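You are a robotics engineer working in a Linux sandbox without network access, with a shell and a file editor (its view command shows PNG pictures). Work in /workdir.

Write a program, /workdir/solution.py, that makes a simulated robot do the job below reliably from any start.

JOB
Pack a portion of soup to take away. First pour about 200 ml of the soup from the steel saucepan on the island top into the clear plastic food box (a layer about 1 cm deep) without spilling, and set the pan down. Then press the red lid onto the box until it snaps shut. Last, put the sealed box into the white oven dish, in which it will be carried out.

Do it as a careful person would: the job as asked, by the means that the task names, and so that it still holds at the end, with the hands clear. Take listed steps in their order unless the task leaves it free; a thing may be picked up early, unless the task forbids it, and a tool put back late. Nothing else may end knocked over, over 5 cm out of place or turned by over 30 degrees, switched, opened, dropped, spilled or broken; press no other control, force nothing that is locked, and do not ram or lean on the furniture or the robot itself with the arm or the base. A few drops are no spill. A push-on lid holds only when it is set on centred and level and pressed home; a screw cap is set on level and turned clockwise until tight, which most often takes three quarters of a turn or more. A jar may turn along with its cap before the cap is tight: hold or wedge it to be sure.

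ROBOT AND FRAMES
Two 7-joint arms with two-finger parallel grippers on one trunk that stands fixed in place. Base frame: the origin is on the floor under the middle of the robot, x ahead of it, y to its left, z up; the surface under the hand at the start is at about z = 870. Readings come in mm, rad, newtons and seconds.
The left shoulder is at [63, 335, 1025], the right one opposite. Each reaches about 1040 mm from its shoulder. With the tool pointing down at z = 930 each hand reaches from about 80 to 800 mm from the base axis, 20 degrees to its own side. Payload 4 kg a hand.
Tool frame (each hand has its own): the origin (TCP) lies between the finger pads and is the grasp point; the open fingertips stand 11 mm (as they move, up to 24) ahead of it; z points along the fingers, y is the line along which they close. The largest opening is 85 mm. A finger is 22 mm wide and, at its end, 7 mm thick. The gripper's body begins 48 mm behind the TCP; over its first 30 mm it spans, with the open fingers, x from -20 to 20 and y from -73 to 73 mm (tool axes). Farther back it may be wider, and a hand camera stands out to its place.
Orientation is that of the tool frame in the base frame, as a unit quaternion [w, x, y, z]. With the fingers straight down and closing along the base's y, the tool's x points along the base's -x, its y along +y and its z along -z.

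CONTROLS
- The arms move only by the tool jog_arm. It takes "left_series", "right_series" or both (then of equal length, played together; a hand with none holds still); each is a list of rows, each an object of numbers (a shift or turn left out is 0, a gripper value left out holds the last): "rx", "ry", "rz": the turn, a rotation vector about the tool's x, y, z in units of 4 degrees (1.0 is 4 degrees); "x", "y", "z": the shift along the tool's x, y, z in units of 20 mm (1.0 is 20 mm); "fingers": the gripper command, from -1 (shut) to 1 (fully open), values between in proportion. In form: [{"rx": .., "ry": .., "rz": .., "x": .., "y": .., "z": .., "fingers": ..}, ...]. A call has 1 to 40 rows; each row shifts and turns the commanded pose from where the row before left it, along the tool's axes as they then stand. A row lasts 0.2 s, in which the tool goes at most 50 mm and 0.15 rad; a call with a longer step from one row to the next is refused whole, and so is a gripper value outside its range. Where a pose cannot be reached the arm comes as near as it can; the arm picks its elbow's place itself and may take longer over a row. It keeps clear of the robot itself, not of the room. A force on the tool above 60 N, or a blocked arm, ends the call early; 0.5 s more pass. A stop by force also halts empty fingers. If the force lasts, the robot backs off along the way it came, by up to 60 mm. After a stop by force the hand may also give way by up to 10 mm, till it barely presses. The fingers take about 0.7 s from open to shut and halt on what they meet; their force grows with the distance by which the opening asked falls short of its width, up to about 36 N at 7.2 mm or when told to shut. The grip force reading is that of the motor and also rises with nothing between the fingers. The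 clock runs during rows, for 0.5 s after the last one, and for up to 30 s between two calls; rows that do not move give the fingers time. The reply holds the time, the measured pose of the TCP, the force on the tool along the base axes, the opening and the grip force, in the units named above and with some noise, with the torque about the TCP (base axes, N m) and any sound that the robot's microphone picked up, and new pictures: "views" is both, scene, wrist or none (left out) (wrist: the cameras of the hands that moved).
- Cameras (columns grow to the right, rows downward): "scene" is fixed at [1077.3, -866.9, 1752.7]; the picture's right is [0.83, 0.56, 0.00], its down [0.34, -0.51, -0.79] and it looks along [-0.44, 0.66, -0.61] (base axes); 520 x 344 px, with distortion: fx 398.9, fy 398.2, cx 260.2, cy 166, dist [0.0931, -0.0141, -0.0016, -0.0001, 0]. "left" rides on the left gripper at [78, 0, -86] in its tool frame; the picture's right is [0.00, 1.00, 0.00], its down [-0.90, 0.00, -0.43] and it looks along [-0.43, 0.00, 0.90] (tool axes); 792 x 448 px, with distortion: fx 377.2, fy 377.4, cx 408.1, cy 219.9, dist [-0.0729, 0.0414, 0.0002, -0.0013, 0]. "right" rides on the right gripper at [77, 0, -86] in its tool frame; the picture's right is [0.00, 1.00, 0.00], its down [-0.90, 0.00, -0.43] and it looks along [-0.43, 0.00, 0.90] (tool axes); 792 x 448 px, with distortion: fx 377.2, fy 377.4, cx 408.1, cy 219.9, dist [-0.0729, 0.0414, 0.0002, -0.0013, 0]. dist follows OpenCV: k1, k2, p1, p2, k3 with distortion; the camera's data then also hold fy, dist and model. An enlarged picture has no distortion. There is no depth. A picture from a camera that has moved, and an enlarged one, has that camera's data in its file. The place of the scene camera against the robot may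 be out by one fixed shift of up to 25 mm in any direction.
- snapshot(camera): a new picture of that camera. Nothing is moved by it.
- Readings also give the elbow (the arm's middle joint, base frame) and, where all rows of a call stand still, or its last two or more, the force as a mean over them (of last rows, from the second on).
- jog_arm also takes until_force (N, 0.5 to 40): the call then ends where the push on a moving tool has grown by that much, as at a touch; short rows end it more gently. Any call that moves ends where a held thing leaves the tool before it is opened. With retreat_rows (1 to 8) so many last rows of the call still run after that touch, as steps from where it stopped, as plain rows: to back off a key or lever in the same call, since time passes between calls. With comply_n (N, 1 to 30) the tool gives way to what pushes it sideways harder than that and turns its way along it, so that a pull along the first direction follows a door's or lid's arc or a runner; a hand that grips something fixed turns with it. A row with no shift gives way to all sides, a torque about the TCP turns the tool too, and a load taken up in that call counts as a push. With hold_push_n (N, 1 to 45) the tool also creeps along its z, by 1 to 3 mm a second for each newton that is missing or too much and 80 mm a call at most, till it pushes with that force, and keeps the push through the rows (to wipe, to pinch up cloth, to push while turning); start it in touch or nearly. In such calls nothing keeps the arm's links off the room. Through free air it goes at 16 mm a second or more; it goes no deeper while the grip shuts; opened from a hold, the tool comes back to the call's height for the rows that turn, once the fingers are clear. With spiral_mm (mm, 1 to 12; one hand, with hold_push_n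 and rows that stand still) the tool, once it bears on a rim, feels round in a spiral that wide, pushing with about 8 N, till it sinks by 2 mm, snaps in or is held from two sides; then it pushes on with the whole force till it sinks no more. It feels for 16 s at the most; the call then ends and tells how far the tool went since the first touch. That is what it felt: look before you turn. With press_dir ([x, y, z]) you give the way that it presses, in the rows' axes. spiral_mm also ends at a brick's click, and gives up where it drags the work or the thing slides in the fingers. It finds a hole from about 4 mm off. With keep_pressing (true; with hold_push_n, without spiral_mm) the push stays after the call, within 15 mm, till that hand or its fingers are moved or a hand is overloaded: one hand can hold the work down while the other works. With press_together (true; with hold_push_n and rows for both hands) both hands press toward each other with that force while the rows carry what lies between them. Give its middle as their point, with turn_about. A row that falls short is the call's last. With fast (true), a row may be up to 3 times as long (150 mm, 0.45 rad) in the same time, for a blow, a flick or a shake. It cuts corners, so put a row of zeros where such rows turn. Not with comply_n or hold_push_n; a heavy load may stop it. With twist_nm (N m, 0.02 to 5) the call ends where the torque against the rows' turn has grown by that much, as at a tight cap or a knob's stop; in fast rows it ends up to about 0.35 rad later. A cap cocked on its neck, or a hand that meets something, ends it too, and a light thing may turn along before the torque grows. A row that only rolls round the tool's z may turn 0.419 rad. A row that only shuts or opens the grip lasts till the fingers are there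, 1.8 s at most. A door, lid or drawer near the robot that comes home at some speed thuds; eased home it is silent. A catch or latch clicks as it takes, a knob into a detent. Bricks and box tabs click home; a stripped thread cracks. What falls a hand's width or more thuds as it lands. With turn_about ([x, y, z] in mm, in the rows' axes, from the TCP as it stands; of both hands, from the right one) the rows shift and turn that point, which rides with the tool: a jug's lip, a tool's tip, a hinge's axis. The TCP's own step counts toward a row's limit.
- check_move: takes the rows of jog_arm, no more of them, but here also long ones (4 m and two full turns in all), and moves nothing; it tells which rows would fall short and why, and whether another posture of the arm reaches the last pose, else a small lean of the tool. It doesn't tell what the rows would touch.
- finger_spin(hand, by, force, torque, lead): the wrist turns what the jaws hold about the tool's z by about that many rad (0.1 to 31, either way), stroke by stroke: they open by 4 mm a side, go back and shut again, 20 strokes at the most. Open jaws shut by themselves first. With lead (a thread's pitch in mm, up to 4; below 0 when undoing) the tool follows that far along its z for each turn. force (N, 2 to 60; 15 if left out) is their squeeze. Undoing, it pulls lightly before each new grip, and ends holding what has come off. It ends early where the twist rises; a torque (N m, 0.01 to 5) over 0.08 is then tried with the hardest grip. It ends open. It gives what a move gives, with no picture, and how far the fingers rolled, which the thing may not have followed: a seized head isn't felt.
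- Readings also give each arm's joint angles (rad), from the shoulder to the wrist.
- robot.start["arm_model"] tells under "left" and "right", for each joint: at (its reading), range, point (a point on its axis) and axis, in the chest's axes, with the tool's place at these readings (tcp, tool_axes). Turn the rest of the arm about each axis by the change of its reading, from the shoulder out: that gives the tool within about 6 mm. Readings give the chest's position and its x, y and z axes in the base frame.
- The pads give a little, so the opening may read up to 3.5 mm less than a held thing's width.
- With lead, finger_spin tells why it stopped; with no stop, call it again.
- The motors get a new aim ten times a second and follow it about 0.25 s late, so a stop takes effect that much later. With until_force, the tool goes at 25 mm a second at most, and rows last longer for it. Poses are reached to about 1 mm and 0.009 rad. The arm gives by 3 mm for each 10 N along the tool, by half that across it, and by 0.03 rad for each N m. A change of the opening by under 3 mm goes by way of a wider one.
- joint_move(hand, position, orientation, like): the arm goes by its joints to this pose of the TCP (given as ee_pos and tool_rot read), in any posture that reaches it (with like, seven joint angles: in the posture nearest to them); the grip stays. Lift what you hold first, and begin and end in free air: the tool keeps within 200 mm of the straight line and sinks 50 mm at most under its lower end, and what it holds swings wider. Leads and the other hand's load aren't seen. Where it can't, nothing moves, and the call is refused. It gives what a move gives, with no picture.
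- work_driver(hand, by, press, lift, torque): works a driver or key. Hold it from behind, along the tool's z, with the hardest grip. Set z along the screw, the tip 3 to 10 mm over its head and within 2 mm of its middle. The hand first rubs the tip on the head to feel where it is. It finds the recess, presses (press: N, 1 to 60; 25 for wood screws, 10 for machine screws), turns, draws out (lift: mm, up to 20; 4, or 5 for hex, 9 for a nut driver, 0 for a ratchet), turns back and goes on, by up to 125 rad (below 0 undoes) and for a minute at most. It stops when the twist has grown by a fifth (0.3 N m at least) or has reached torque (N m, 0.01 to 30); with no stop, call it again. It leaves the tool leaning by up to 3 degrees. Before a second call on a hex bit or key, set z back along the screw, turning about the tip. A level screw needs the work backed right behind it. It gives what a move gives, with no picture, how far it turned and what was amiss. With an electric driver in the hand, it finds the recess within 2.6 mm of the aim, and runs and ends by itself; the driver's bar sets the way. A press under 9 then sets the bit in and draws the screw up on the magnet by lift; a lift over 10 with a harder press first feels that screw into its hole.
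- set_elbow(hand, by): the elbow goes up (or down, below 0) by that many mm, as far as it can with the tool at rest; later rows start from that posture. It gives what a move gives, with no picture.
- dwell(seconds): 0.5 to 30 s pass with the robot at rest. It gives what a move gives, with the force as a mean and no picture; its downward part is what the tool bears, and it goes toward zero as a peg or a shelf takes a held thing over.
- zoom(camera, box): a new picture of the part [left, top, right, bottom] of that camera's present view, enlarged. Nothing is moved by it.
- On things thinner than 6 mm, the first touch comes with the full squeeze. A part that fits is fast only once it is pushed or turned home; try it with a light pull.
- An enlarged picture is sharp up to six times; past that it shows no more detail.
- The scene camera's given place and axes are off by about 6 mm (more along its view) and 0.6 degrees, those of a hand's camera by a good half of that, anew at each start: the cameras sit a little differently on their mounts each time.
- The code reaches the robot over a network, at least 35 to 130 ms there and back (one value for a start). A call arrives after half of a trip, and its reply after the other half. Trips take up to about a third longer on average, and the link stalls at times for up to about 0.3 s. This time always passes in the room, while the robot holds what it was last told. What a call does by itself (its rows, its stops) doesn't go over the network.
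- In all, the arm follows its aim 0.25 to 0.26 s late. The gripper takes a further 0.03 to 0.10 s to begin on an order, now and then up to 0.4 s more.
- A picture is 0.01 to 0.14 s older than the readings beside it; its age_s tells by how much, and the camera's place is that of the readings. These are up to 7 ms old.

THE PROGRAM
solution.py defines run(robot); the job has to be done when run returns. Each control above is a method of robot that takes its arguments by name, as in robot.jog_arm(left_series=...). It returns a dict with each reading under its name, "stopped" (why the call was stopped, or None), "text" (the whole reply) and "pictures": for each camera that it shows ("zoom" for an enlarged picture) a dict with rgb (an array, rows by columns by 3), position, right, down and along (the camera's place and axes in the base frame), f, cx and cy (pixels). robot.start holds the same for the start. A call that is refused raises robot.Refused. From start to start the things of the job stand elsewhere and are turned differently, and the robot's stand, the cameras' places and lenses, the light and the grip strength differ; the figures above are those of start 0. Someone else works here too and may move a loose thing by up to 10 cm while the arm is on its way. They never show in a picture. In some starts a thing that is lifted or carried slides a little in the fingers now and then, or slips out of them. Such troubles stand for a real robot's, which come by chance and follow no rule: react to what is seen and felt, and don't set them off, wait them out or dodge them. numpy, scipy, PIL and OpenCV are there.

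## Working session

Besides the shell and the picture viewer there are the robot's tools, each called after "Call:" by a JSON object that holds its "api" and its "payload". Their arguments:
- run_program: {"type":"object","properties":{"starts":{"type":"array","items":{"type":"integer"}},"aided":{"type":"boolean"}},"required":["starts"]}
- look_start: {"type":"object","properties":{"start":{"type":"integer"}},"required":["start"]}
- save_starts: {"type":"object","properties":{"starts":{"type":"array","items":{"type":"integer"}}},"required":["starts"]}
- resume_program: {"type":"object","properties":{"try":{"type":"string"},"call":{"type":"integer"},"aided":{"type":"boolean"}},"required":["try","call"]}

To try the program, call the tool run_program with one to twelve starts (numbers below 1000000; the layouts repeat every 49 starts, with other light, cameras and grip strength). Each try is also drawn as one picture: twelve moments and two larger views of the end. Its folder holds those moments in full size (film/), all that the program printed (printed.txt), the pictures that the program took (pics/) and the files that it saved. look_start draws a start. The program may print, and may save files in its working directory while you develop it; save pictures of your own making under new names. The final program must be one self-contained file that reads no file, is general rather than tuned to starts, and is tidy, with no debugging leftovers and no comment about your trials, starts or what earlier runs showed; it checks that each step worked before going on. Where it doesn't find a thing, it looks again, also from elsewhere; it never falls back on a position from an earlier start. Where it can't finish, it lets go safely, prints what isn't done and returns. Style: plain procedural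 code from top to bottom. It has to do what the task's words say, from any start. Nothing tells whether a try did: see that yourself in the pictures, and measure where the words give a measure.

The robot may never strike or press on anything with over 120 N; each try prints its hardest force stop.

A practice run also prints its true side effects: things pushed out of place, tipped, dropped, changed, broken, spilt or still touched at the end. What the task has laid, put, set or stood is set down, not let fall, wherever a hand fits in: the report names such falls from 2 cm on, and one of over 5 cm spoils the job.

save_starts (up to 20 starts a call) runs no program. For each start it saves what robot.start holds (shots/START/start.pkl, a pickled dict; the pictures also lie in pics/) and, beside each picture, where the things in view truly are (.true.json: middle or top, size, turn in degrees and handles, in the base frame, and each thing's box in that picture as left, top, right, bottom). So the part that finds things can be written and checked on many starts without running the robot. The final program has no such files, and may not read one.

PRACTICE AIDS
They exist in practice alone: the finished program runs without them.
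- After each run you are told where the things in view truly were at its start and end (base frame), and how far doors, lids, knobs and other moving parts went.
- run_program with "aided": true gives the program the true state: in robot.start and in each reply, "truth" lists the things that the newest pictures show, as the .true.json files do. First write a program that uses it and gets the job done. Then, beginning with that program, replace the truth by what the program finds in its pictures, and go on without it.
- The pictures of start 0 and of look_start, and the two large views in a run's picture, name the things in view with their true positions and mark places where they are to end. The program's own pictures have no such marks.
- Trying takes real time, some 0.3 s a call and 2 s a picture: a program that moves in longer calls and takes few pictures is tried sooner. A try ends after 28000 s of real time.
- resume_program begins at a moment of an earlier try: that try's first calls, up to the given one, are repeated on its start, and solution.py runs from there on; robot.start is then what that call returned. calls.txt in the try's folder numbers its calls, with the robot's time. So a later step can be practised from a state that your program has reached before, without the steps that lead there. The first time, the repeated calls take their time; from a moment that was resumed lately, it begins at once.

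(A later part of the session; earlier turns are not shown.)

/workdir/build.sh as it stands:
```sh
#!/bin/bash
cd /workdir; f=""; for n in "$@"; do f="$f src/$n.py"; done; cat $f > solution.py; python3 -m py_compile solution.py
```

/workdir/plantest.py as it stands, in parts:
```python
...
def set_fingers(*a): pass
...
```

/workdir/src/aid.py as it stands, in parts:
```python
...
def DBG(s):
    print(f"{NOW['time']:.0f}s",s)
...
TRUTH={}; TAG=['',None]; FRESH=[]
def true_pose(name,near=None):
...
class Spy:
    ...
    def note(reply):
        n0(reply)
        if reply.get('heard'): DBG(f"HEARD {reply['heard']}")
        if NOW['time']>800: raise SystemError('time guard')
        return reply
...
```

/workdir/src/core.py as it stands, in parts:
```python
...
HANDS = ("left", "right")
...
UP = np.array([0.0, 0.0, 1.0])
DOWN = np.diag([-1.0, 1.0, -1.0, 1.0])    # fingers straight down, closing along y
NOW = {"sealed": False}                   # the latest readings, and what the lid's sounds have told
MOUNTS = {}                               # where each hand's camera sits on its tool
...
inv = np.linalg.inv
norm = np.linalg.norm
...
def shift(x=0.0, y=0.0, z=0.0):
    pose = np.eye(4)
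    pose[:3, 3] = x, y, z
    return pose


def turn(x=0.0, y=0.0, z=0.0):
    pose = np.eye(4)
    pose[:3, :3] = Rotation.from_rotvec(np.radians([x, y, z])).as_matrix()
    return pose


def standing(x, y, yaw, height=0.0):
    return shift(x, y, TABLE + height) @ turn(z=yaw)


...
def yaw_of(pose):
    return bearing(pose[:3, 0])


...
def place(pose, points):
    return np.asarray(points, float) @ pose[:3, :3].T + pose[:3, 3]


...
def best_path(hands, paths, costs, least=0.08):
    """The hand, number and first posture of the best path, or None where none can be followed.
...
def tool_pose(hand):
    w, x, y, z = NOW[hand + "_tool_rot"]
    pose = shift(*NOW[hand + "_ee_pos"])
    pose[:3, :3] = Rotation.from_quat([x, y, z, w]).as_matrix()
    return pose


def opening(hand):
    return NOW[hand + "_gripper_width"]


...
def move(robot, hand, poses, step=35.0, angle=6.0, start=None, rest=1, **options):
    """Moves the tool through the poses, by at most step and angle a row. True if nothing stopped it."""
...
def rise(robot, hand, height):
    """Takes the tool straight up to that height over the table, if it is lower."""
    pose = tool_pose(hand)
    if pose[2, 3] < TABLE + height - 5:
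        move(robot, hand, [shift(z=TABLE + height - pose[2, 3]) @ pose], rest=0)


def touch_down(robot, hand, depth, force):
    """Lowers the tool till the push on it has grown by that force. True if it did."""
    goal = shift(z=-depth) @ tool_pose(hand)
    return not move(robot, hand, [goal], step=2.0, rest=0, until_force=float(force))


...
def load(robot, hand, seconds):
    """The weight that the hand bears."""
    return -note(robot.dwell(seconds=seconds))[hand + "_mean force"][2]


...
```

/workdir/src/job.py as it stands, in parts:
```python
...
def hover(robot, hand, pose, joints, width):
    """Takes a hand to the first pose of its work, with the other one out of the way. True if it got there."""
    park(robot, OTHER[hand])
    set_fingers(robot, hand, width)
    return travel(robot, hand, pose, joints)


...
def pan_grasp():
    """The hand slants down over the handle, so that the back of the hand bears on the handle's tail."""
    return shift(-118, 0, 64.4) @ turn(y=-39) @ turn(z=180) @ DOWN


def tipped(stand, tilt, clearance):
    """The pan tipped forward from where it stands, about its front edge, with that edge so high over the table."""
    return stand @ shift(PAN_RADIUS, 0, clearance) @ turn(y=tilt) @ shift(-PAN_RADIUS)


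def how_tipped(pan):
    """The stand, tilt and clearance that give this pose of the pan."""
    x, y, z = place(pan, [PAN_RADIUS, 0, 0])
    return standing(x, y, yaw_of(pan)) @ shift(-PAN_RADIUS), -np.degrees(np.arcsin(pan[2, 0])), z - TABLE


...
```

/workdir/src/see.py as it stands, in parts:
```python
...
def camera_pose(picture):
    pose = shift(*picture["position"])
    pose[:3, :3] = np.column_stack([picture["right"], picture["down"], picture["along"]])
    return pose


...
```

Call:
{"api": "run_program", "payload": {"starts": [21,12,4,16], "aided": true}}

```text
start 21: the program crashed; ended at 802 s after 433 calls; force stops 0; side effects: spilled 50 ml or g; something was spilt; picture: runs/044_start21/film.png
truly, at the start (base frame, mm): saucepan middle [570.0, -653.0, 919.0], turned -154.0 degrees; food box middle [741.0, -214.0, 900.0], turned -180.0 degrees; oven dish middle [726.0, 125.0, 900.0], turned 83.0 degrees; lid middle [440.0, 270.0, 883.0], turned 180.0 degrees
truly, at the end (base frame, mm): saucepan middle [512.0, -647.0, 919.0], turned -145.0 degrees; food box middle [588.0, -153.0, 900.0], turned 170.0 degrees; oven dish middle [726.0, 125.0, 900.0], turned 83.0 degrees; lid middle [588.0, -153.0, 929.0], turned 170.0 degrees
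ange [  1.2   0.8 -11.8] [10.9  1.4 -0.9] #94 err [5.1 3.9 4.3] rot [10.7  1.5 -0.7]
743s box weight 3.80 w 19.1 [-0.32, 0.06, 0.02] sag [10.9  1.4 -0.9]
748s hand on rim
752s released F [-1.0, 2.9, 2.9] None
759s   view right az 0 station (80, 400) cost 0.00
759s     cand lid s 0.63 q 0.59 [ 614.9 -160.5  869.3]
759s     cand lid s 0.62 q 0.57 [ 574.3 -153.7  871.4]
759s     cand lid s 0.89 q 0.84 [ 586.2 -159.8  915.5]
759s found lid [ 586.2 -159.8  915.5] 171 #95 err [ 1.6 -5.  -5. ] rot [ 0.2 -0.3  0. ]
768s   view left az 0 station (80, 400) cost 0.00
768s     cand dish s 0.79 q 0.31 [730.  129.5 870. ]
768s     cand dish s 0.39 q 0.06 [656.4 157.2 870. ]
768s     cand dish s 0.37 q 0.06 [541.7 170.2 870. ]
768s found dish [730.  129.5 870. ] 83 #96 err [ 4.9 -3.4  0. ] rot [0.  0.  0.1]
768s pack plan right goal [30.  0.] 90 [-0.3  0.6  0.1  1.5 -1.1  1.6  0.6]
778s     measured lid q 0.83
778s   measure lid #97 err [ 0.8 -8.6  1.9] rot [-0.1  0.9 -0.7]
780s     measured lid q 0.75
780s   measure lid #98 err [ 1.3 -8.1  1.5] rot [-0.2  0.4 -1.1]
788s clamped 19.8
793s     held lid q 0.62
793s    hold lid change [  2.7   1.  -11.4] [11.2  1.4 -0.9] #99 err [4.6 4.6 4.5] rot [11.6  1.4 -1.2]
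793s box weight 3.58 w 19.1 [-0.34, 0.06, 0.02] sag [11.2  1.4 -0.9]
798s hand on rim
Traceback (most recent call last):
  File "solution.py", line 1201, in run
    t0=time.process_time(); r0(Spy(robot)); print('cpu',time.process_time()-t0)
                            ~~^^^^^^^^^^^^
  File "solution.py", line 1140, in run
    step(robot)
    ~~~~^^^^^^^
  File "solution.py", line 1127, in pack_box
    release_box(robot, hand)
    ~~~~~~~~~~~^^^^^^^^^^^^^
  File "solution.py", line 1081, in release_box
    move(robot, hand, [shift(*26 * back / norm(back)) @ tool_pose(hand)], step=2)
    ~~~~^^^^^^^^^^^^^^^^^^^^^^^^^^^^^^^^^^^^^^^^^^^^^^^^^^^^^^^^^^^^^^^^^^^^^^^^^
  File "solution.py", line 199, in move
    if note(robot.jog_arm(**{hand + "_series": rows[first:first + 40]}, **options))["stopped"]:
       ~~~~^^^^^^^^^^^^^^^^^^^^^^^^^^^^^^^^^^^^^^^^^^^^^^^^^^^^^^^^^^^^^^^^^^^^^^^^
  File "solution.py", line 1198, in note
    if NOW['time']>800: raise SystemError('time guard')
                        ^^^^^^^^^^^^^^^^^^^^^^^^^^^^^^^
SystemError: time guard

start 12: the program ran to its end; ended at 368 s after 170 calls; force stops 0; side effects: none; picture: runs/044_start12/film.png
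truly, at the start (base frame, mm): saucepan middle [493.0, -374.0, 919.0], turned -109.0 degrees; food box middle [498.0, 86.0, 900.0], turned 102.0 degrees; oven dish middle [866.0, -76.0, 900.0], turned -154.0 degrees; lid middle [390.0, 320.0, 883.0], turned 180.0 degrees
truly, at the end (base frame, mm): saucepan middle [520.0, -375.0, 919.0], turned -88.0 degrees; food box middle [871.0, -81.0, 906.0], turned -155.0 degrees; oven dish middle [866.0, -76.0, 900.0], turned -154.0 degrees
s 0.52 q 0.11 [ 810.4 -104.8  870. ]
258s found dish [867.5 -77.5 870. ] 26 #29 err [ 0.6 -2.   0. ] rot [ 0.   0.  -0.4]
258s arrange box [0. 0.] twist 60
258s slide lid left grasp 3
270s     measured lid q 0.83
270s   measure lid #30 err [ 0.6 -0.2  1.5] rot [0.6 0.3 0.3]
276s pinch at -1.8
283s slid w 12.2 F [1.8, 0.0, 4.8] None
290s   view left az 0 station (80, 400) cost 0.00
290s     cand lid s 0.62 q 0.60 [473.3  49.6 875.6]
290s     cand lid s 0.60 q 0.57 [433.4  61.7 875.9]
290s     cand lid s 0.87 q 0.84 [446.1  60.6 921.6]
290s found lid [446.1  60.6 921.6] 163 #31 err [ 0.1 -0.6  1.1] rot [ 0.3 -0.5 -0. ]
300s   view right az 0 station (65, 400) cost 0.15
300s     cand dish s 0.84 q 0.31 [867.4 -77.8 870. ]
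300s     cand dish s 0.66 q 0.14 [837.8 -92.  870. ]
300s     cand dish s 0.51 q 0.07 [ 855.1 -141.4  870. ]
300s found dish [867.4 -77.8 870. ] 26 #32 err [ 0.5 -2.3  0. ] rot [ 0.   0.  -0.4]
300s pack plan left goal [ 0. -2.] -0 [-0.3  0.6 -0.2  1.5 -0.8  1.6  0.6]
309s     measured lid q 0.85
309s   measure lid #33 err [-0.7 -2.5  0.1] rot [ 0.  -0.1  0.2]
311s     measured lid q 0.77
311s   measure lid #34 err [-2.3 -3.4 -0.6] rot [ 0.  -0.4  0.9]
318s clamped 20.4
323s     held lid q 0.75
323s    hold lid change [ 4.4 -1.1 -0.2] [ 0.1 -0.6  1.1] #35 err [0.5 0.5 0.4] rot [ 0.7 -0.4  1.4]
323s box weight 3.50 w 20.4 [0.23, -0.08, -0.01] sag [ 0.1 -0.6  1.1]
332s     held lid q 0.78
332s    hold lid change [-1.1 -0.7 -0.4] [ 0.1  0.  -0.2] #36 err [-0.5  0.4  0.4] rot [0.2 0.4 0.5]
332s carried True None w 20.0
342s box touched at -0.4 stopped in row 40 (left hand): the force on the tool changed by as much as was asked; the commanded pose now lies on the row's line, as far along as the tool got
346s hand on rim
351s released F [1.3, -2.4, 2.4] None
362s   view right az 0 station (65, 400) cost 0.15
362s     cand lid s 0.62 q 0.56 [876.  -83.8 883.4]
362s     cand lid s 0.61 q 0.56 [916.3 -65.2 881.8]
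362s     cand lid s 0.59 q 0.48 [904.1 -76.1 898.3]
362s     cand lid s 0.89 q 0.82 [874.2 -81.1 925.3]
362s found lid [874.2 -81.1 925.3] 25 #37 err [ 2.8 -1.4 -1.2] rot [-0.2  0.6 -0.3]
364s   view right az 0 station (65, 400) cost 0.15
364s     cand dish s 0.85 q 0.37 [867.3 -77.3 870. ]
364s     cand dish s 0.70 q 0.20 [844.6 -88.1 870. ]
364s     cand dish s 0.50 q 0.25 [928.8 -47.9 870. ]
364s found dish [867.3 -77.3 870. ] 26 #38 err [ 0.6 -1.7  0. ] rot [ 0.   0.  -0.4]
364s in dish [ 4.5 -6.4 55.3] [-0.2  0.6 -0.9]
cpu 13.435761054

start 4: the program ran to its end; ended at 321 s after 147 calls; force stops 0; side effects: none; picture: runs/044_start4/film.png
truly, at the start (base frame, mm): saucepan middle [612.0, -237.0, 919.0], turned 94.0 degrees; food box middle [351.0, -111.0, 900.0], turned -100.0 degrees; oven dish middle [821.0, 216.0, 900.0], turned 65.0 degrees; lid middle [340.0, 270.0, 883.0], turned 180.0 degrees
truly, at the end (base frame, mm): saucepan middle [569.0, -382.0, 919.0], turned -127.0 degrees; food box middle [827.0, 208.0, 906.0], turned 64.0 degrees; oven dish middle [821.0, 216.0, 900.0], turned 65.0 degrees
s found dish [823.  212.9 870. ] 65 #25 err [-2.  -3.1  0. ] rot [0.  0.  0.3]
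218s arrange box [0. 0.] twist 60
218s slide lid right grasp 2
228s     measured lid q 0.83
228s   measure lid #26 err [ 2.8  2.  -2.8] rot [-0.2 -0.8 -0.3]
234s pinch at 1.1
241s slid w 12.1 F [-1.0, -0.2, 0.3] None
250s   view right az 0 station (80, 400) cost 0.00
250s     cand lid s 0.64 q 0.58 [390.5 -95.3 875.3]
250s     cand lid s 0.64 q 0.59 [359.7 -68.7 880. ]
250s     cand lid s 0.54 q 0.60 [370.5 -87.6 908. ]
250s     cand lid s 0.91 q 0.84 [367.4 -87.2 922.2]
250s found lid [367.4 -87.2 922.2] 138 #27 err [ 1.4 -5.2 -0.3] rot [ 0.2  1.1 -0.4]
258s   view left az 0 station (80, 400) cost 0.00
258s     cand dish s 0.83 q 0.48 [823.3 213.1 870. ]
258s     cand dish s 0.37 q 0.05 [730.4 227.2 870. ]
258s     cand dish s 0.35 q 0.20 [842.5 161.7 870. ]
258s found dish [823.3 213.1 870. ] 65 #28 err [-1.6 -3.3  0. ] rot [0.  0.  0.3]
258s pack plan left goal [ 0. -2.] 0 [-0.1  0.8 -0.6  1.1 -0.6  1.6  0.4]
263s     measured lid q 0.77
263s   measure lid #29 err [ 0.6 -6.7  0. ] rot [-0.6 -0.9  1.4]
265s     measured lid q 0.72
265s   measure lid #30 err [ 0.9 -7.   0.5] rot [-0.  -0.4  2.2]
272s clamped 20.5
277s     held lid q 0.68
277s    hold lid change [ 3.8 -2.6  3.4] [-1.3 -0.7  1.1] #31 err [ 2.2 -1.4  1.5] rot [-0.9 -0.5  1.1]
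277s box weight 3.58 w 20.5 [0.28, -0.21, 0.01] sag [-1.3 -0.7  1.1]
288s     held lid q 0.70
288s    hold lid change [ 1.3 -1.1 -0.4] [0.2 0.3 0.8] #32 err [ 3.  -1.9  1.6] rot [0.1 0.4 2.2]
288s carried True None w 20.5
298s box touched at 1.7 stopped in row 40 (left hand): the force on the tool changed by as much as was asked; the commanded pose now lies on the row's line, as far along as the tool got
302s hand on rim
306s released F [2.3, -2.0, 2.6] None
315s   view left az 0 station (80, 400) cost 0.00
315s     cand lid s 0.62 q 0.60 [847.6 222.  881.6]
315s     cand lid s 0.62 q 0.58 [828.4 184.1 882.8]
315s     cand lid s 0.58 q 0.43 [856.7 207.8 876.4]
315s     cand lid s 0.89 q 0.86 [829.  204.9 927. ]
315s found lid [829.  204.9 927. ] 63 #33 err [-1.5 -4.  -1.5] rot [-0.8  0.1 -0.6]
317s   view left az 0 station (80, 400) cost 0.00
317s     cand dish s 0.85 q 0.57 [823.3 212.9 870. ]
317s     cand dish s 0.55 q 0.32 [841.6 252.7 870. ]
317s     cand dish s 0.49 q 0.32 [801.7 165.8 870. ]
317s found dish [823.3 212.9 870. ] 65 #34 err [-1.8 -3.4  0. ] rot [0.  0.  0.3]
317s in dish [-5.  -8.5 57. ] [-0.8  0.1 -1.9]
cpu 10.822056285

start 16: the program ran to its end; ended at 310 s after 145 calls; force stops 0; side effects: none; picture: runs/044_start16/film.png
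truly, at the start (base frame, mm): saucepan middle [611.0, 226.0, 919.0], turned -156.0 degrees; food box middle [346.0, 353.0, 900.0], turned -52.0 degrees; oven dish middle [535.0, 901.0, 900.0], turned 22.0 degrees; lid middle [120.0, 502.0, 883.0], turned -135.0 degrees
truly, at the end (base frame, mm): saucepan middle [620.0, 228.0, 919.0], turned -154.0 degrees; food box middle [567.0, 914.0, 906.0], turned 112.0 degrees; oven dish middle [535.0, 901.0, 900.0], turned 22.0 degrees
truly, parts that move: island upper wide drawer slides from 0 (shut) to 430 (open) mm: 0 at the start, 0 to 0 on the way, 0 at the end
.09 [ 420.6 1090.8  870. ]
216s found dish [536.1 904.9 870. ] 23 #27 err [2.5 3.2 0. ] rot [0.  0.  0.6]
216s arrange box [0. 0.] twist 75
216s slide lid left grasp 3
223s     measured lid q 0.81
223s   measure lid #28 err [-2.3 -2.1 -2.2] rot [-0.   1.1  0.9]
230s pinch at 1.0
236s slid w 12.1 F [1.3, 0.8, 6.2] None
243s   view left az 0 station (80, 400) cost 0.00
243s     cand lid s 0.63 q 0.58 [381.7 378.3 875.5]
243s     cand lid s 0.62 q 0.55 [343.4 361.3 875.2]
243s     cand lid s 0.53 q 0.55 [355.8 366.2 908. ]
243s     cand lid s 0.89 q 0.82 [353.6 368.6 921.1]
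243s found lid [353.6 368.6 921.1] 24 #29 err [ 5.2  0.5 -1.4] rot [ 0.1 -0.1  0. ]
248s   view left az 0 station (80, 400) cost 0.00
248s     cand dish s 0.82 q 0.42 [536. 905. 870.]
248s     cand dish s 0.67 q 0.22 [514.1 896.  870. ]
248s     cand dish s 0.42 q 0.03 [ 413.6 1125.3  870. ]
248s found dish [536. 905. 870.] 22 #30 err [2.5 3.3 0. ] rot [0.  0.  0.5]
248s pack plan left goal [30.  0.] 90 [-1.7  0.5 -0.6  1.8 -0.6  1.7  0.8]
254s     measured lid q 0.79
254s   measure lid #31 err [ 1.5 -2.7 -2.7] rot [ 0.2 -0.   0.8]
255s     measured lid q 0.75
255s   measure lid #32 err [ 0.  -3.9 -3.5] rot [-0.1  0.2  0.6]
263s clamped 20.4
268s     held lid q 0.73
268s    hold lid change [ 4.2 -1.3  1. ] [-1.6 -0.2  0.9] #33 err [ 2.7 -0.1 -1.7] rot [-1.7 -0.6  1.4]
268s box weight 3.75 w 20.4 [0.33, 0.14, 0.02] sag [-1.6 -0.2  0.9]
279s     held lid q 0.68
279s    hold lid change [-0.6 -0.7 -0.2] [ 0.2  0.3 -0.2] #34 err [ 3.  -0.2 -1.2] rot [0.2 0.4 1.3]
279s carried True None w 20.4
290s box touched at -1.7 stopped in row 40 (left hand): the force on the tool changed by as much as was asked; the commanded pose now lies on the row's line, as far along as the tool got
296s released F [5.6, 2.4, 6.9] None
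303s   view left az 0 station (80, 400) cost 0.00
303s     cand lid s 0.62 q 0.58 [567.3 944.9 882.2]
303s     cand lid s 0.61 q 0.55 [583.3 905.3 880.5]
303s     cand lid s 0.58 q 0.42 [583.7 943.6 874.7]
303s     cand lid s 0.88 q 0.83 [569.1 918.5 927.9]
303s found lid [569.1 918.5 927.9] 112 #35 err [ 3.4 -3.6 -0.6] rot [-0.1 -0.4  0. ]
306s   view left az 0 station (80, 400) cost 0.00
306s     cand dish s 0.84 q 0.51 [535.7 904.9 870. ]
306s     cand dish s 0.72 q 0.32 [516.9 897.2 870. ]
306s     cand dish s 0.43 q 0.32 [625.1 941.6 870. ]
306s found dish [535.7 904.9 870. ] 22 #36 err [2.1 3.4 0. ] rot [0.  0.  0.4]
306s in dish [36.1 -0.2 57.9] [ 0.3 -0.4 89.6]
cpu 10.932701428
```

```bash
cd /workdir; grep -v "cand [lpd]" runs/044_start21/printed.txt | head -190
```

```text
16s   view right az 0 station (80, 400) cost 0.00
16s found pan [ 647.3 -612.   870. ] 28 #2 err [ 4.5  3.  -0.5] rot [0.  0.  1.6]
25s   view right az 0 station (80, 400) cost 0.00
25s     cand box s 0.89 q 0.38 [ 740.6 -209.5  870. ]
25s     cand box s 0.58 q 0.10 [ 731.6 -183.5  870. ]
25s     cand box s 0.52 q 0.06 [732.3  39.  870. ]
25s found box [ 740.6 -209.5  870. ] 1 #4 err [-0.4  4.5  0. ] rot [0.  0.  0.5]
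33s   view left az 0 station (80, 400) cost 0.00
33s found lid [444.1 273.8 873.8] 0 #6 err [ 3.5  3.8 -1. ] rot [0.7 1.9 0.2]
42s   view left az 0 station (65, 400) cost 0.15
46s   view left az 0 station (80, 400) cost 0.00
46s found dish [729.9 128.5 870. ] 83 #9 err [ 3.9 -3.4  0. ] rot [0.  0.  0.3]
46s draw box [-170.    0.]
46s slide box right grasp 3
60s     measured box q 0.33
60s   measure box #10 err [-5.1 -1.   0. ] rot [0.  0.  0.3]
67s pinch at -9.3
74s slid w 8.0 F [0.6, 0.2, 1.1] None
82s   view right az 0 station (80, 400) cost 0.00
82s found pan [ 647.3 -611.8  870. ] 28 #11 err [ 4.5  3.2 -0.5] rot [0.  0.  1.6]
86s   view right az 0 station (80, 400) cost 0.00
86s     cand box s 0.88 q 0.34 [ 562.4 -209.2  870. ]
86s     cand box s 0.55 q 0.20 [ 548.9 -209.2  870. ]
86s     cand box s 0.50 q 0.07 [475.3  31.7 870. ]
86s found box [ 562.4 -209.2  870. ] 0 #12 err [-0.6  4.8  0. ] rot [0.  0.  0.4]
86s plan right heading 88 pan yaw 28 swivel 0 [-0.7  0.6  0.4  1.3 -0.9  1.4  1.7]
86s     cand box s 0.86 q 0.29 [ 588.9 -212.   870. ]
86s     cand box s 0.73 q 0.14 [ 597.9 -220.4  870. ]
86s     cand box s 0.51 q 0.09 [ 598.6 -269.8  870. ]
86s scene mark [26.6 -3. ]
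95s     measured pan q 0.59
95s   measure pan #14 err [ 1.2  4.4 -0.5] rot [0.  0.  1.1]
96s     measured pan q 0.63
96s   measure pan #15 err [ 1.   2.9 -0.5] rot [0.  0.  0.7]
101s pan touched at -3.0
102s     held pan q 0.48
102s    hold pan change [ 0.6 -0.3 -5.2] [ 0. -0.  0.] #16 err [ 2.   3.5 -5.7] rot [ 0.  -0.   0.7]
111s   view right az 30 station (80, 400) cost 0.04
111s found pan [ 646.9 -611.3  870. ] 27 #17 err [ 2.7  5.4 -0.5] rot [0.  0.  0.4]
114s   view right az 30 station (80, 400) cost 0.04
114s     cand box s 0.88 q 0.33 [ 560. -211.  870.]
114s     cand box s 0.50 q 0.18 [ 550.9 -223.2  870. ]
114s     cand box s 0.49 q 0.07 [475.2  42.6 870. ]
114s found box [ 560. -211.  870.] 0 #18 err [-3.  3.  0.] rot [0.  0.  0.3]
114s plan right heading 87 pan yaw 27 swivel 0 [-0.7  0.6  0.4  1.3 -0.9  1.4  1.7]
114s     cand box s 0.85 q 0.29 [ 589.1 -212.   870. ]
114s     cand box s 0.72 q 0.14 [ 598.  -220.4  870. ]
114s     cand box s 0.49 q 0.09 [ 598.8 -269.7  870. ]
114s scene mark [29.  -1.2]
121s     measured pan q 0.59
121s   measure pan #20 err [ 1.7  5.2 -0.5] rot [0.  0.  1.8]
123s     measured pan q 0.63
123s   measure pan #21 err [ 2.   3.6 -0.5] rot [0. 0. 1.]
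127s pan touched at -3.9
128s     held pan q 0.48
128s    hold pan change [ 0.  -0.4 -5.1] [-0. -0.  0.] #22 err [ 2.   3.3 -5.6] rot [-0. -0.  1.]
132s     held pan q 0.55
132s    hold pan change [-12.7   2.1 -30. ] [0.  8.1 0.6] #23 err [ 3.2  3.  -2.8] rot [ 0.1 -1.1  0.2]
135s     held pan q 0.58
135s    hold pan change [-0.5 -0.3 -2.5] [0.  0.6 0.5] #24 err [ 4.   1.9 -2. ] rot [-0.  -1.3  0.8]
138s     held pan q 0.59
138s    hold pan change [ 0.1  0.5 -0.2] [0.  0.1 0.2] #25 err [ 4.4  3.5 -1. ] rot [-0.2 -1.7  1.3]
138s     cand box s 0.85 q 0.29 [ 589.1 -211.9  870. ]
138s     cand box s 0.73 q 0.14 [ 598.  -220.4  870. ]
138s     cand box s 0.50 q 0.09 [ 598.6 -269.8  870. ]
138s scene box [0.  0.1]
142s     cand box s 0.83 q 0.29 [ 589.1 -211.9  870. ]
142s     cand box s 0.71 q 0.13 [ 598.  -220.5  870. ]
142s     cand box s 0.54 q 0.09 [ 598.7 -269.7  870. ]
142s scene box [0.1 0.2]
148s   view right az 30 station (80, 400) cost 0.04
151s   view right az 30 station (80, 400) cost 0.04
151s found pan [ 574.3 -597.6  870. ] 33 #29 err [ 2.3  4.4 -0.5] rot [ 0.   0.  -0.6]
155s   view right az 30 station (80, 400) cost 0.04
155s     cand box s 0.83 q 0.33 [ 560.2 -211.1  870. ]
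155s     cand box s 0.47 q 0.07 [475.2  42.8 870. ]
155s     cand box s 0.38 q 0.05 [ 458.9 -351.   870. ]
155s found box [ 560.2 -211.1  870. ] 0 #30 err [-2.8  2.9  0. ] rot [0.  0.  0.2]
155s plan right heading 73 pan yaw 33 swivel 0 [-0.7  0.5  0.6  1.4 -0.9  1.6  2. ]
155s     cand box s 0.84 q 0.28 [ 589.1 -211.6  870. ]
155s     cand box s 0.51 q 0.09 [ 598.7 -269.8  870. ]
155s     cand box s 0.42 q 0.13 [ 589.2 -258.8  870. ]
155s scene mark [28.9 -0.7]
163s     measured pan q 0.56
163s   measure pan #32 err [ 1.   4.9 -0.5] rot [0.  0.  0.5]
164s     measured pan q 0.60
164s   measure pan #33 err [ 1.2  3.4 -0.5] rot [0.  0.  0.7]
169s pan touched at -4.0
170s     held pan q 0.46
170s    hold pan change [ 0.3  1.3 -2.9] [-0.  0. -0.] #34 err [ 2.6  2.8 -3.4] rot [-0.   0.   0.7]
174s     held pan q 0.45
174s    hold pan change [ -8.3  -4.  -23.1] [-0.   6.2 -1. ] #35 err [ -0.7  -6.8 -16.6] rot [ 0.3  2.9 -2. ]
176s     held pan q 0.58
176s    hold pan change [ -6.3   6.  -11.9] [0.  3.1 0.5] #36 err [ 2.5  3.5 -2.9] rot [ 0.6 -0.5 -0.8]
178s     held pan q 0.58
178s    hold pan change [ 0.2  0.2 -0. ] [-0.   0.  -0.3] #37 err [ 2.8  3.9 -2.3] rot [-0.1 -0.8 -0.6]
181s     held pan q 0.59
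181s    hold pan change [-0.3 -0.4  0.2] [-0.  -0.1 -0.4] #38 err [ 3.2  2.7 -1.8] rot [ 0.4 -1.  -1.7]
181s     cand box s 0.84 q 0.29 [ 589.1 -211.8  870. ]
181s     cand box s 0.71 q 0.13 [ 598.1 -220.   870. ]
181s     cand box s 0.52 q 0.10 [ 598.2 -258.7  870. ]
181s scene box [-0.  -0.1]
190s     held pan q 0.63
190s    hold pan change [ 0.2 -0.2 -1.4] [0.  0.4 0.2] #40 err [ 1.9  1.8 -4.5] rot [ 0.5 -0.  -1.3]
190s     cand box s 0.46 q 0.15 [ 597.9 -220.4  870. ]
190s     cand box s 0.45 q 0.05 [ 544.4 -223.6  870. ]
190s     cand box s 0.45 q 0.11 [ 499.9 -154.2  870. ]
190s scene box None
201s    tilt 35.0 poured -0.27 w 20.8
203s    tilt 37.0 poured -0.01 w 20.8
205s    tilt 39.0 poured 0.33 w 20.8
208s    tilt 41.0 poured -0.01 w 20.8
210s    tilt 43.0 poured 0.63 w 20.8
212s    tilt 44.7 poured 0.79 w 20.8
214s    tilt 46.1 poured 1.11 w 20.8
216s    tilt 47.2 poured 1.34 w 20.8
218s    tilt 47.9 poured 1.57 w 20.8
220s    tilt 48.3 poured 1.71 w 20.8
222s    tilt 48.7 poured 1.82 w 20.8
224s    tilt 49.1 poured 2.12 w 20.8
227s     held pan q 0.59
227s    hold pan change [ 0.6 -0.  -4.3] [-0.   1.1  0. ] #42 err [ 2.1  2.5 -4.1] rot [-0.  -0.2 -0.9]
233s dosed 2.01
240s     held pan q 0.51
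240s    hold pan change [ 0.9  0.3 -5.5] [ 0.   1.4 -0.6] #43 err [ 2.4  4.7 -2.1] rot [ 0.8 -0.5 -1.2]
248s pan low, load 5.2
249s pan down 966.7 [-0.7, 0.1, -3.4]
259s   view left az 0 station (80, 400) cost 0.00
259s found lid [443.7 273.7 873.8] 0 #44 err [ 3.1  3.7 -1. ] rot [0.9 1.5 0.4]
267s   view right az 0 station (80, 400) cost 0.00
267s     cand box s 0.89 q 0.40 [ 562.2 -208.9  870. ]
267s     cand box s 0.50 q 0.07 [474.5  25.5 870. ]
267s     cand box s 0.43 q 0.19 [678.1  32.1 870. ]
267s found box [ 562.2 -208.9  870. ] 1 #45 err [-0.8  5.1  0. ] rot [0.  0.  0.6]
267s lid plan right [ 0.9  0.7 -0.5  0.8  0.7  1.5 -1.3]
274s     measured lid q 0.72
274s   measure lid #46 err [-1.7 -4.8 -3.7] rot [-0.3 -1.3  0. ]
276s     measured lid q 0.74
276s   measure lid #47 err [-2.  -4.  -3.6] rot [ 0.4 -1.   0.3]
281s pinch at 2.8
300s   view left az 0 station (80, 400) cost 0.00
303s   view left az 0 station (80, 400) cost 0.00
303s found lid [477.3  77.1 873.9] 152 #49 err [-2.2 -3.9 -0.8] rot [-0.4 -1.3 -0.1]
311s   view right az 0 station (80, 400) cost 0.00
311s     cand box s 0.88 q 0.39 [ 562.2 -208.9  870. ]
311s     cand box s 0.43 q 0.23 [680.   43.7 870. ]
311s     cand box s 0.40 q 0.13 [ 316.  -317.1  870. ]
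311s found box [ 562.2 -208.9  870. ] 0 #50 err [-0.8  5.1  0. ] rot [0.  0.  0.5]
311s lid plan right [ 0.6  0.5 -0.3  1.2  0.2  1.5 -1.4]
319s     measured lid q 0.83
319s   measure lid #51 err [ 0.6 -5.3 -3.7] rot [-0.1 -0.8 -0.3]
320s     measured lid q 0.80
320s   measure lid #52 err [-0.5 -4.2 -3.7] rot [ 0.6 -0.3 -0.7]
326s pinch at 3.0
338s   view left az 0 station (45, 460) cost 0.00
338s     measured box q 0.31
338s   measure box #53 err [-4.5 -3.3  0. ] rot [0.  0.  0.7]
342s     held lid q 0.84
342s    hold lid change [-3.   1.5  0.6] [-0.7  0.2  0.6] #54 err [-4.   2.5  1.5] rot [3.7 4.6 0.3]
349s lid height 52.5 tcp 959.5
365s press from 959.0
368s HEARD snap
369s pressed to 957.5 F [-4.0, -2.1, 17.5]
375s   view right az 0 station (80, 400) cost 0.00
375s found lid [ 577.1 -217.1  916.1] 1 #55 err [ 0.2  5.9 -4.4] rot [ 0.3  0.7 -0.3]
384s   view left az 0 station (80, 400) cost 0.00
384s found dish [729.2 128.7 870. ] 83 #56 err [ 4.1 -2.7  0. ] rot [0. 0. 0.]
384s pack plan right goal [30.  0.] 90 [-0.7  0.8 -0.5  1.1 -0.7  1.7  0.4]
393s     measured lid q 0.82
393s   measure lid #57 err [ 0.5 -9.4  1.3] rot [-0.1  0.4 -0.5]
395s     measured lid q 0.72
395s   measure lid #58 err [ 1.9 -8.8  1. ] rot [-0.3  0.6 -1.6]
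402s clamped 20.3
408s     held lid q 0.60
408s    hold lid change [  1.3   1.2 -11.8] [11.2  1.2 -1.1] #59 err [4.6 4.9 4.5] rot [11.2  0.7 -0.9]
408s box weight 3.83 w 19.4 [-0.37, 0.04, 0.01] sag [11.2  1.2 -1.1]
413s hand on rim
417s released F [-0.1, 1.5, 3.3] None
423s   view right az 0 station (80, 400) cost 0.00
423s found lid [ 578.8 -218.6  915.5] -0 #60 err [ 0.8  5.4 -5. ] rot [ 0.5  0.3 -0.3]
432s   view left az 0 station (80, 400) cost 0.00
432s found dish [729.9 129.5 870. ] 83 #61 err [ 4.9 -3.3  0. ] rot [0.  0.  0.2]
432s pack plan right goal [30. -0.] 90 [-0.7  0.8 -0.5  1.1 -0.7  1.7  0.4]
441s     measured lid q 0.83
441s   measure lid #62 err [-0.3 -8.5  1.4] rot [-0.2  0.2 -0.4]
442s     measured lid q 0.74
442s   measure lid #63 err [ 0.9 -7.3  1.6] rot [-0.3  0.6 -1.3]
450s clamped 19.9
455s     held lid q 0.60
455s    hold lid change [  2.2   1.3 -11.1] [11.   1.6 -1. ] #64 err [4.  4.4 5.2] rot [11.1  1.5 -1.5]
```

```bash
cd /workdir
cp src/job.py src/job_v4.py; cp src/see.py src/see_v4.py
cat > src/x3.py <<'EOF'

def report(robot,hand,s):
    r=robot.snapshot(camera=hand); t=TRUTH['saucepan']
    T=tool_pose(hand)
    DBG(f"{s}: w {opening(hand)} g {NOW[hand+'_finger_force']} F {NOW[hand+'_contact_force']} T {norm(NOW[hand+'_torque']):.2f} centre in tool {place(inv(T),t['centre'])} handle {place(inv(T),t['handles'][0])} foot {t['foot_top_z'][0]-870} tilt {t['tilt']} hand {np.degrees(np.arccos(-T[2,2])):.1f} stop {str(NOW['stopped'])[:60]}")
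def run(robot):
    robot=Spy(robot); note(robot.start)
    for hand in HANDS:
        MOUNTS[hand] = inv(tool_pose(hand)) @ camera_pose(robot.start["pictures"][hand])
    for t in robot.start['truth']: TRUTH[t['name']]=t
    for depth in (50,37):
        pan=true_pose('pan'); pan=standing(*pan[:2,3],yaw_of(pan))
        opts=[(pan@turn(z=a), shift(-87,0,97+24-depth)@turn(z=s)@DOWN) for a in (35,-35) for s in (90,-90)]
        paths=[[shift(z=130)@p@g,p@g,tipped(p,30,30)@g,shift(y=100)@tipped(p,10,30)@g] for p,g in opts]
        hand,k,joints=best_path(HANDS,paths,np.zeros(4)); p,g=opts[k]
        DBG(f'depth {depth} {hand} {k}')
        hover(robot,hand,paths[k][0],joints,30)
        move(robot,hand,[shift(z=60)@p@g]); move(robot,hand,[p@g],step=5,until_force=4.0)
        set_fingers(robot,hand,0); report(robot,hand,'shut')
        for tilt,c in ((20,0),(20,30),(12,30),(28,30),(15,30)):
            move(robot,hand,[tipped(p,tilt,c)@g],step=6,angle=2,rest=3); report(robot,hand,f'{tilt} {c}')
        for k in range(2):
            move(robot,hand,[shift(y=y)@tipped(p,15,30)@g for y in (100,0,100,0)],step=15); report(robot,hand,'carried')
        move(robot,hand,[tipped(p,15,5)@g,p@g],step=6,angle=2); report(robot,hand,'down')
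        set_fingers(robot,hand,30); rise(robot,hand,220); report(robot,hand,'up')
EOF
./build.sh core see job aid x3
```

```text
(no output)
```

Call:
{"api": "run_program", "payload": {"starts": [21,12], "aided": true}}

```text
start 21: the program crashed; ended at 0 s after 0 calls; force stops 0; side effects: none; picture: runs/045_start21/film.png
truly, at the start (base frame, mm): saucepan middle [570.0, -653.0, 919.0], turned -154.0 degrees; food box middle [741.0, -214.0, 900.0], turned -180.0 degrees; oven dish middle [726.0, 125.0, 900.0], turned 83.0 degrees; lid middle [440.0, 270.0, 883.0], turned 180.0 degrees
truly, at the end (base frame, mm): saucepan middle [570.0, -653.0, 919.0], turned -154.0 degrees; food box middle [741.0, -214.0, 900.0], turned -180.0 degrees; oven dish middle [726.0, 125.0, 900.0], turned 83.0 degrees; lid middle [440.0, 270.0, 883.0], turned 180.0 degrees
Traceback (most recent call last):
  File "solution.py", line 1217, in run
    hand,k,joints=best_path(HANDS,paths,np.zeros(4)); p,g=opts[k]
    ^^^^^^^^^^^^^
TypeError: cannot unpack non-iterable NoneType object

start 12: the program ran to its end; ended at 96 s after 51 calls; force stops 0; side effects: spilled 90 ml or g; something was spilt; picture: runs/045_start12/film.png
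truly, at the start (base frame, mm): saucepan middle [493.0, -374.0, 919.0], turned -109.0 degrees; food box middle [498.0, 86.0, 900.0], turned 102.0 degrees; oven dish middle [866.0, -76.0, 900.0], turned -154.0 degrees; lid middle [390.0, 320.0, 883.0], turned 180.0 degrees
truly, at the end (base frame, mm): saucepan middle [494.0, -378.0, 919.0], turned -107.0 degrees; food box middle [498.0, 86.0, 900.0], turned 102.0 degrees; oven dish middle [866.0, -76.0, 900.0], turned -154.0 degrees; wooden spoon middle [940.0, -303.0, 878.0], turned 180.0 degrees; lid middle [390.0, 320.0, 883.0], turned 180.0 degrees
d 11.8 stop None
32s 28 30: w 5.9 g 19.6 F [-0.2, -1.3, -12.3] T 0.67 centre in tool [-48.2 -11.3  21.2] handle [-109.    76.1  -23. ] foot 4.0 tilt 34 hand 28.1 stop None
34s 15 30: w 7.6 g 20.3 F [0.0, -0.2, -11.7] T 0.75 centre in tool [-48.3 -10.2  22.8] handle [-109.8   74.2  -27.1] foot -1.0 tilt 24 hand 15.0 stop None
41s carried: w 7.6 g 20.5 F [-0.2, -0.3, -12.6] T 0.76 centre in tool [-48.4 -10.3  22.4] handle [-109.    74.   -26.4] foot -3.0 tilt 24 hand 15.0 stop None
47s carried: w 7.6 g 19.7 F [-0.3, -0.7, -11.7] T 0.78 centre in tool [-48.9  -9.9  22.1] handle [-109.8   73.7  -26.7] foot -2.0 tilt 24 hand 15.1 stop None
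51s down: w 4.2 g 17.8 F [0.0, -0.2, -4.0] T 0.33 centre in tool [-48.4 -12.9  21.5] handle [-109.1   77.   -17.2] foot 0.0 tilt 0 hand 1.2 stop None
54s up: w 30.0 g 0.1 F [0.2, 1.5, -1.0] T 0.05 centre in tool [-50.6 -13.2 170.6] handle [-111.3   77.3  134.2] foot 0.0 tilt 0 hand 0.3 stop None
54s depth 37 right 0
61s shut: w 6.3 g 20.3 F [-0.6, 2.5, 1.0] T 0.67 centre in tool [-47.9 -14.1  35. ] handle [-108.7   76.4   -3.2] foot 0.0 tilt 0 hand 1.4 stop None
65s 20 0: w 6.3 g 20.2 F [-0.2, 2.0, -4.0] T 0.57 centre in tool [-47.6 -14.1  35.2] handle [-109.1   76.1   -4.1] foot -17.0 tilt 22 hand 20.3 stop None
67s 20 30: w 10.2 g 20.8 F [0.7, -0.5, -12.1] T 0.57 centre in tool [-47.2  -4.7  39.6] handle [-108.6   71.5  -22. ] foot -26.0 tilt 39 hand 21.0 stop None
69s 12 30: w 8.3 g 21.0 F [0.8, 0.4, -11.0] T 0.48 centre in tool [-46.   -5.1  41.3] handle [-109.2   74.1  -13.7] foot -21.0 tilt 26 hand 11.8 stop None
73s 28 30: w 7.3 g 20.8 F [-0.9, 0.4, -11.0] T 0.33 centre in tool [-41.4  -5.5  52.1] handle [-111.3   75.     7. ] foot -21.0 tilt 43 hand 28.1 stop None
76s 15 30: w 6.6 g 20.2 F [-0.6, -0.8, -9.3] T 0.40 centre in tool [-40.9  -5.5  53.6] handle [-110.1   76.3   11.3] foot -24.0 tilt 30 hand 15.3 stop None
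82s carried: w 6.4 g 20.9 F [0.0, -0.6, -8.8] T 0.39 centre in tool [-39.2  -6.2  55.1] handle [-109.9   76.1   14.9] foot -22.0 tilt 30 hand 14.7 stop None
88s carried: w 6.4 g 20.3 F [0.3, -0.3, -9.5] T 0.35 centre in tool [-38.7  -6.4  56.5] handle [-109.3   76.7   18.6] foot -21.0 tilt 30 hand 15.1 stop None
92s down: w 6.8 g 20.4 F [-3.1, 3.9, 14.2] T 0.55 centre in tool [-48.  -13.6  44. ] handle [-108.2   76.1    6.7] foot 0.0 tilt 0 hand 0.7 stop None
96s up: w 30.1 g 0.0 F [0.3, -0.3, -0.4] T 0.02 centre in tool [-47.3 -16.7 160.7] handle [-107.2   74.8  124.4] foot 0.0 tilt 0 hand 0.3 stop None
```

```bash
cd /workdir; head -14 runs/045_start12/printed.txt; ls runs/045_start12/pics | head -30; python3 - <<'EOF'
import pickle,cv2,numpy as np
ims=[cv2.resize(pickle.load(open(f'runs/045_start12/log{i:03d}.pkl','rb'))['pic']['rgb'],(660,373)) for i in (1,4,5,14)]
cv2.imwrite('view/m.png',np.vstack([np.hstack(ims[:2]),np.hstack(ims[2:])])[...,::-1])
EOF
```

```text
0s depth 50 right 0
20s shut: w 4.4 g 18.4 F [0.3, 3.6, 0.5] T 0.75 centre in tool [-47.8 -13.2  20.2] handle [-108.9   77.1  -17.1] foot 0.0 tilt 0 hand 1.0 stop None
24s 20 0: w 3.9 g 18.0 F [0.5, 0.4, -5.9] T 0.07 centre in tool [-48.3 -12.9  20.2] handle [-109.2   76.6  -18.2] foot -18.0 tilt 23 hand 21.1 stop None
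26s 20 30: w 5.9 g 19.8 F [0.8, 1.3, -12.1] T 0.78 centre in tool [-48.2 -10.8  21.7] handle [-109.5   74.9  -24.6] foot 5.0 tilt 26 hand 20.3 stop None
29s 12 30: w 7.5 g 20.7 F [-0.2, -0.4, -12.8] T 0.81 centre in tool [-48.  -10.1  22.2] handle [-109.9   74.1  -28.4] foot -3.0 tilt 21 hand 11.8 stop None
32s 28 30: w 5.9 g 19.6 F [-0.2, -1.3, -12.3] T 0.67 centre in tool [-48.2 -11.3  21.2] handle [-109.    76.1  -23. ] foot 4.0 tilt 34 hand 28.1 stop None
34s 15 30: w 7.6 g 20.3 F [0.0, -0.2, -11.7] T 0.75 centre in tool [-48.3 -10.2  22.8] handle [-109.8   74.2  -27.1] foot -1.0 tilt 24 hand 15.0 stop None
41s carried: w 7.6 g 20.5 F [-0.2, -0.3, -12.6] T 0.76 centre in tool [-48.4 -10.3  22.4] handle [-109.    74.   -26.4] foot -3.0 tilt 24 hand 15.0 stop None
47s carried: w 7.6 g 19.7 F [-0.3, -0.7, -11.7] T 0.78 centre in tool [-48.9  -9.9  22.1] handle [-109.8   73.7  -26.7] foot -2.0 tilt 24 hand 15.1 stop None
51s down: w 4.2 g 17.8 F [0.0, -0.2, -4.0] T 0.33 centre in tool [-48.4 -12.9  21.5] handle [-109.1   77.   -17.2] foot 0.0 tilt 0 hand 1.2 stop None
54s up: w 30.0 g 0.1 F [0.2, 1.5, -1.0] T 0.05 centre in tool [-50.6 -13.2 170.6] handle [-111.3   77.3  134.2] foot 0.0 tilt 0 hand 0.3 stop None
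54s depth 37 right 0
61s shut: w 6.3 g 20.3 F [-0.6, 2.5, 1.0] T 0.67 centre in tool [-47.9 -14.1  35. ] handle [-108.7   76.4   -3.2] foot 0.0 tilt 0 hand 1.4 stop None
65s 20 0: w 6.3 g 20.2 F [-0.2, 2.0, -4.0] T 0.57 centre in tool [-47.6 -14.1  35.2] handle [-109.1   76.1   -4.1] foot -17.0 tilt 22 hand 20.3 stop None
000_left.json
000_left.png
000_right.json
000_right.png
000_scene.json
000_scene.png
010_right.json
010_right.png
012_right.json
012_right.png
015_right.json
015_right.png
017_right.json
017_right.png
020_right.json
020_right.png
022_right.json
022_right.png
025_right.json
025_right.png
028_right.json
028_right.png
030_right.json
030_right.png
034_right.json
034_right.png
041_right.json
041_right.png
043_right.json
043_right.png
```

View /workdir/view/m.png

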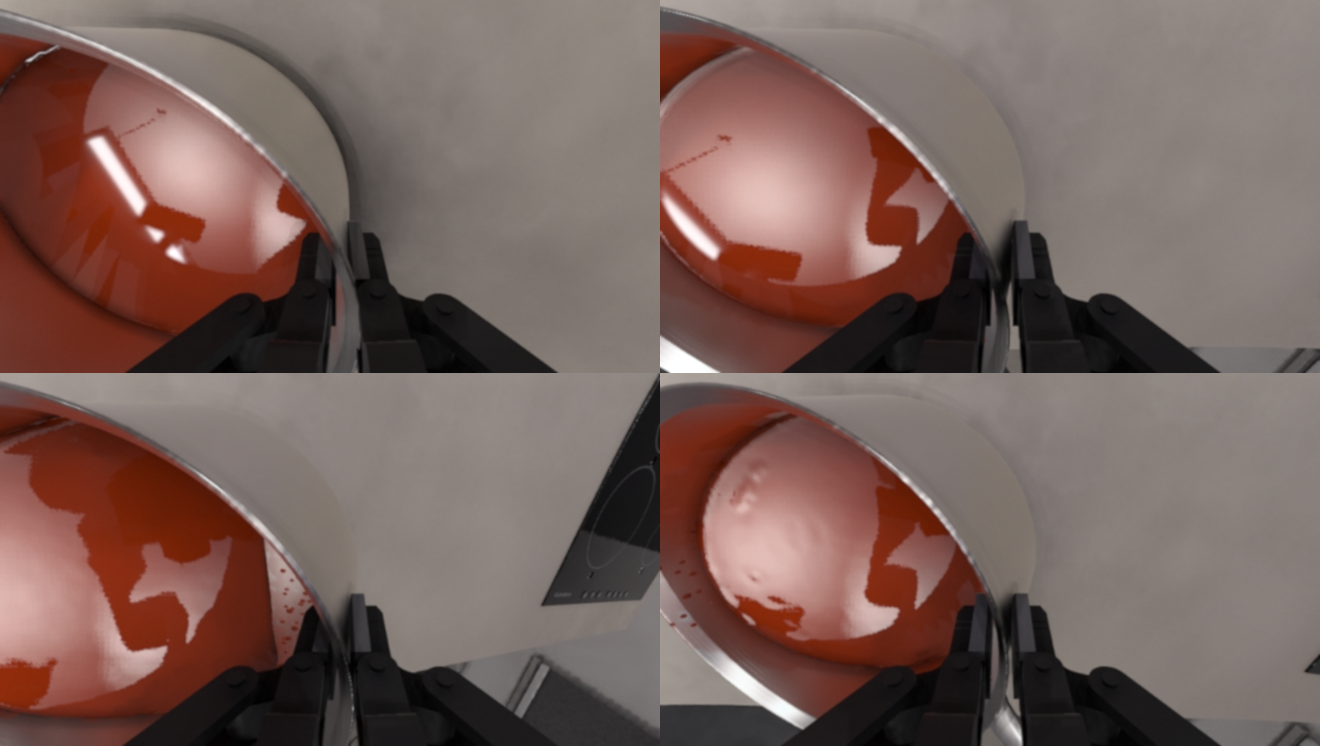

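```bash
cd /workdir
cat > src/x4.py <<'EOF'

def report(robot,hand,s):
    r=robot.snapshot(camera=hand)
    t=true_pose('pan'); g=inv(t)@tool_pose(hand)
    DBG(f"{s}: w {opening(hand)} g {NOW[hand+'_finger_force']} F {NOW[hand+'_contact_force']} tcp {g[:3,3]} pitch {np.degrees(np.arctan2(-g[2,2],g[0,2])):.1f} clear {how_tipped(t)[2]:.0f} tilt {TRUTH['saucepan']['tilt']} {str(NOW['stopped'])[:60]}")
    return inv(g)
def run(robot):
    robot=Spy(robot); note(robot.start)
    for hand in HANDS:
        MOUNTS[hand] = inv(tool_pose(hand)) @ camera_pose(robot.start["pictures"][hand])
    for t in robot.start['truth']: TRUTH[t['name']]=t
    for pitch in PITCHES:
        pan=true_pose('pan'); p=standing(*pan[:2,3],yaw_of(pan))
        block=pan_grasp()@shift(-55,0,-80); b=shift(*block[:3,3])
        g=shift(121.5*(np.cos(np.radians(18.1))-np.cos(np.radians(pitch-32.9))))@b@turn(y=pitch-51)@inv(b)@pan_grasp()
        paths=[[shift(z=130)@p@g,p@g,tipped(p,24,30)@g]]
        hand,k,joints=best_path(HANDS,paths,np.zeros(1))
        DBG(f'pitch {pitch} {hand} {g[:3,3]}')
        if pitch==PITCHES[0]: hover(robot,hand,paths[k][0],joints,60)
        move(robot,hand,[shift(z=100)@p@g,shift(z=12)@p@g]); touch_down(robot,hand,32,2); set_fingers(robot,hand,36)
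        move(robot,hand,[shift(*p[:3,0]*18+UP*1)@tool_pose(hand)],step=2,rest=2); report(robot,hand,'pushed')
        set_fingers(robot,hand,0); hold=report(robot,hand,'shut')
        for tilt,c in ((20,0),(20,30),(20,30)):
            move(robot,hand,[tipped(p,tilt,c)@inv(hold)],step=7,angle=2,rest=3); hold=report(robot,hand,f'{tilt} {c}')
            if opening(hand)<8: break
        for tilt in (20,20,8):
            if opening(hand)<8: break
            move(robot,hand,[shift(y=y)@tipped(p,tilt,30)@inv(hold) for y in (0,100,0,100,0)],step=15,angle=3); hold=report(robot,hand,f'carried {tilt}')
        if opening(hand)>8:
            move(robot,hand,[tipped(p,8,0)@inv(hold),p@inv(hold)],step=6,angle=2); report(robot,hand,'down')
        set_fingers(robot,hand,60); move(robot,hand,[shift(*p[:3,0]*-18+UP*3)@tool_pose(hand)],step=5); rise(robot,hand,220); robot.snapshot(camera=hand)
PITCHES=(51,57)
EOF
./build.sh core see job aid x4
```

```text
(no output)
```

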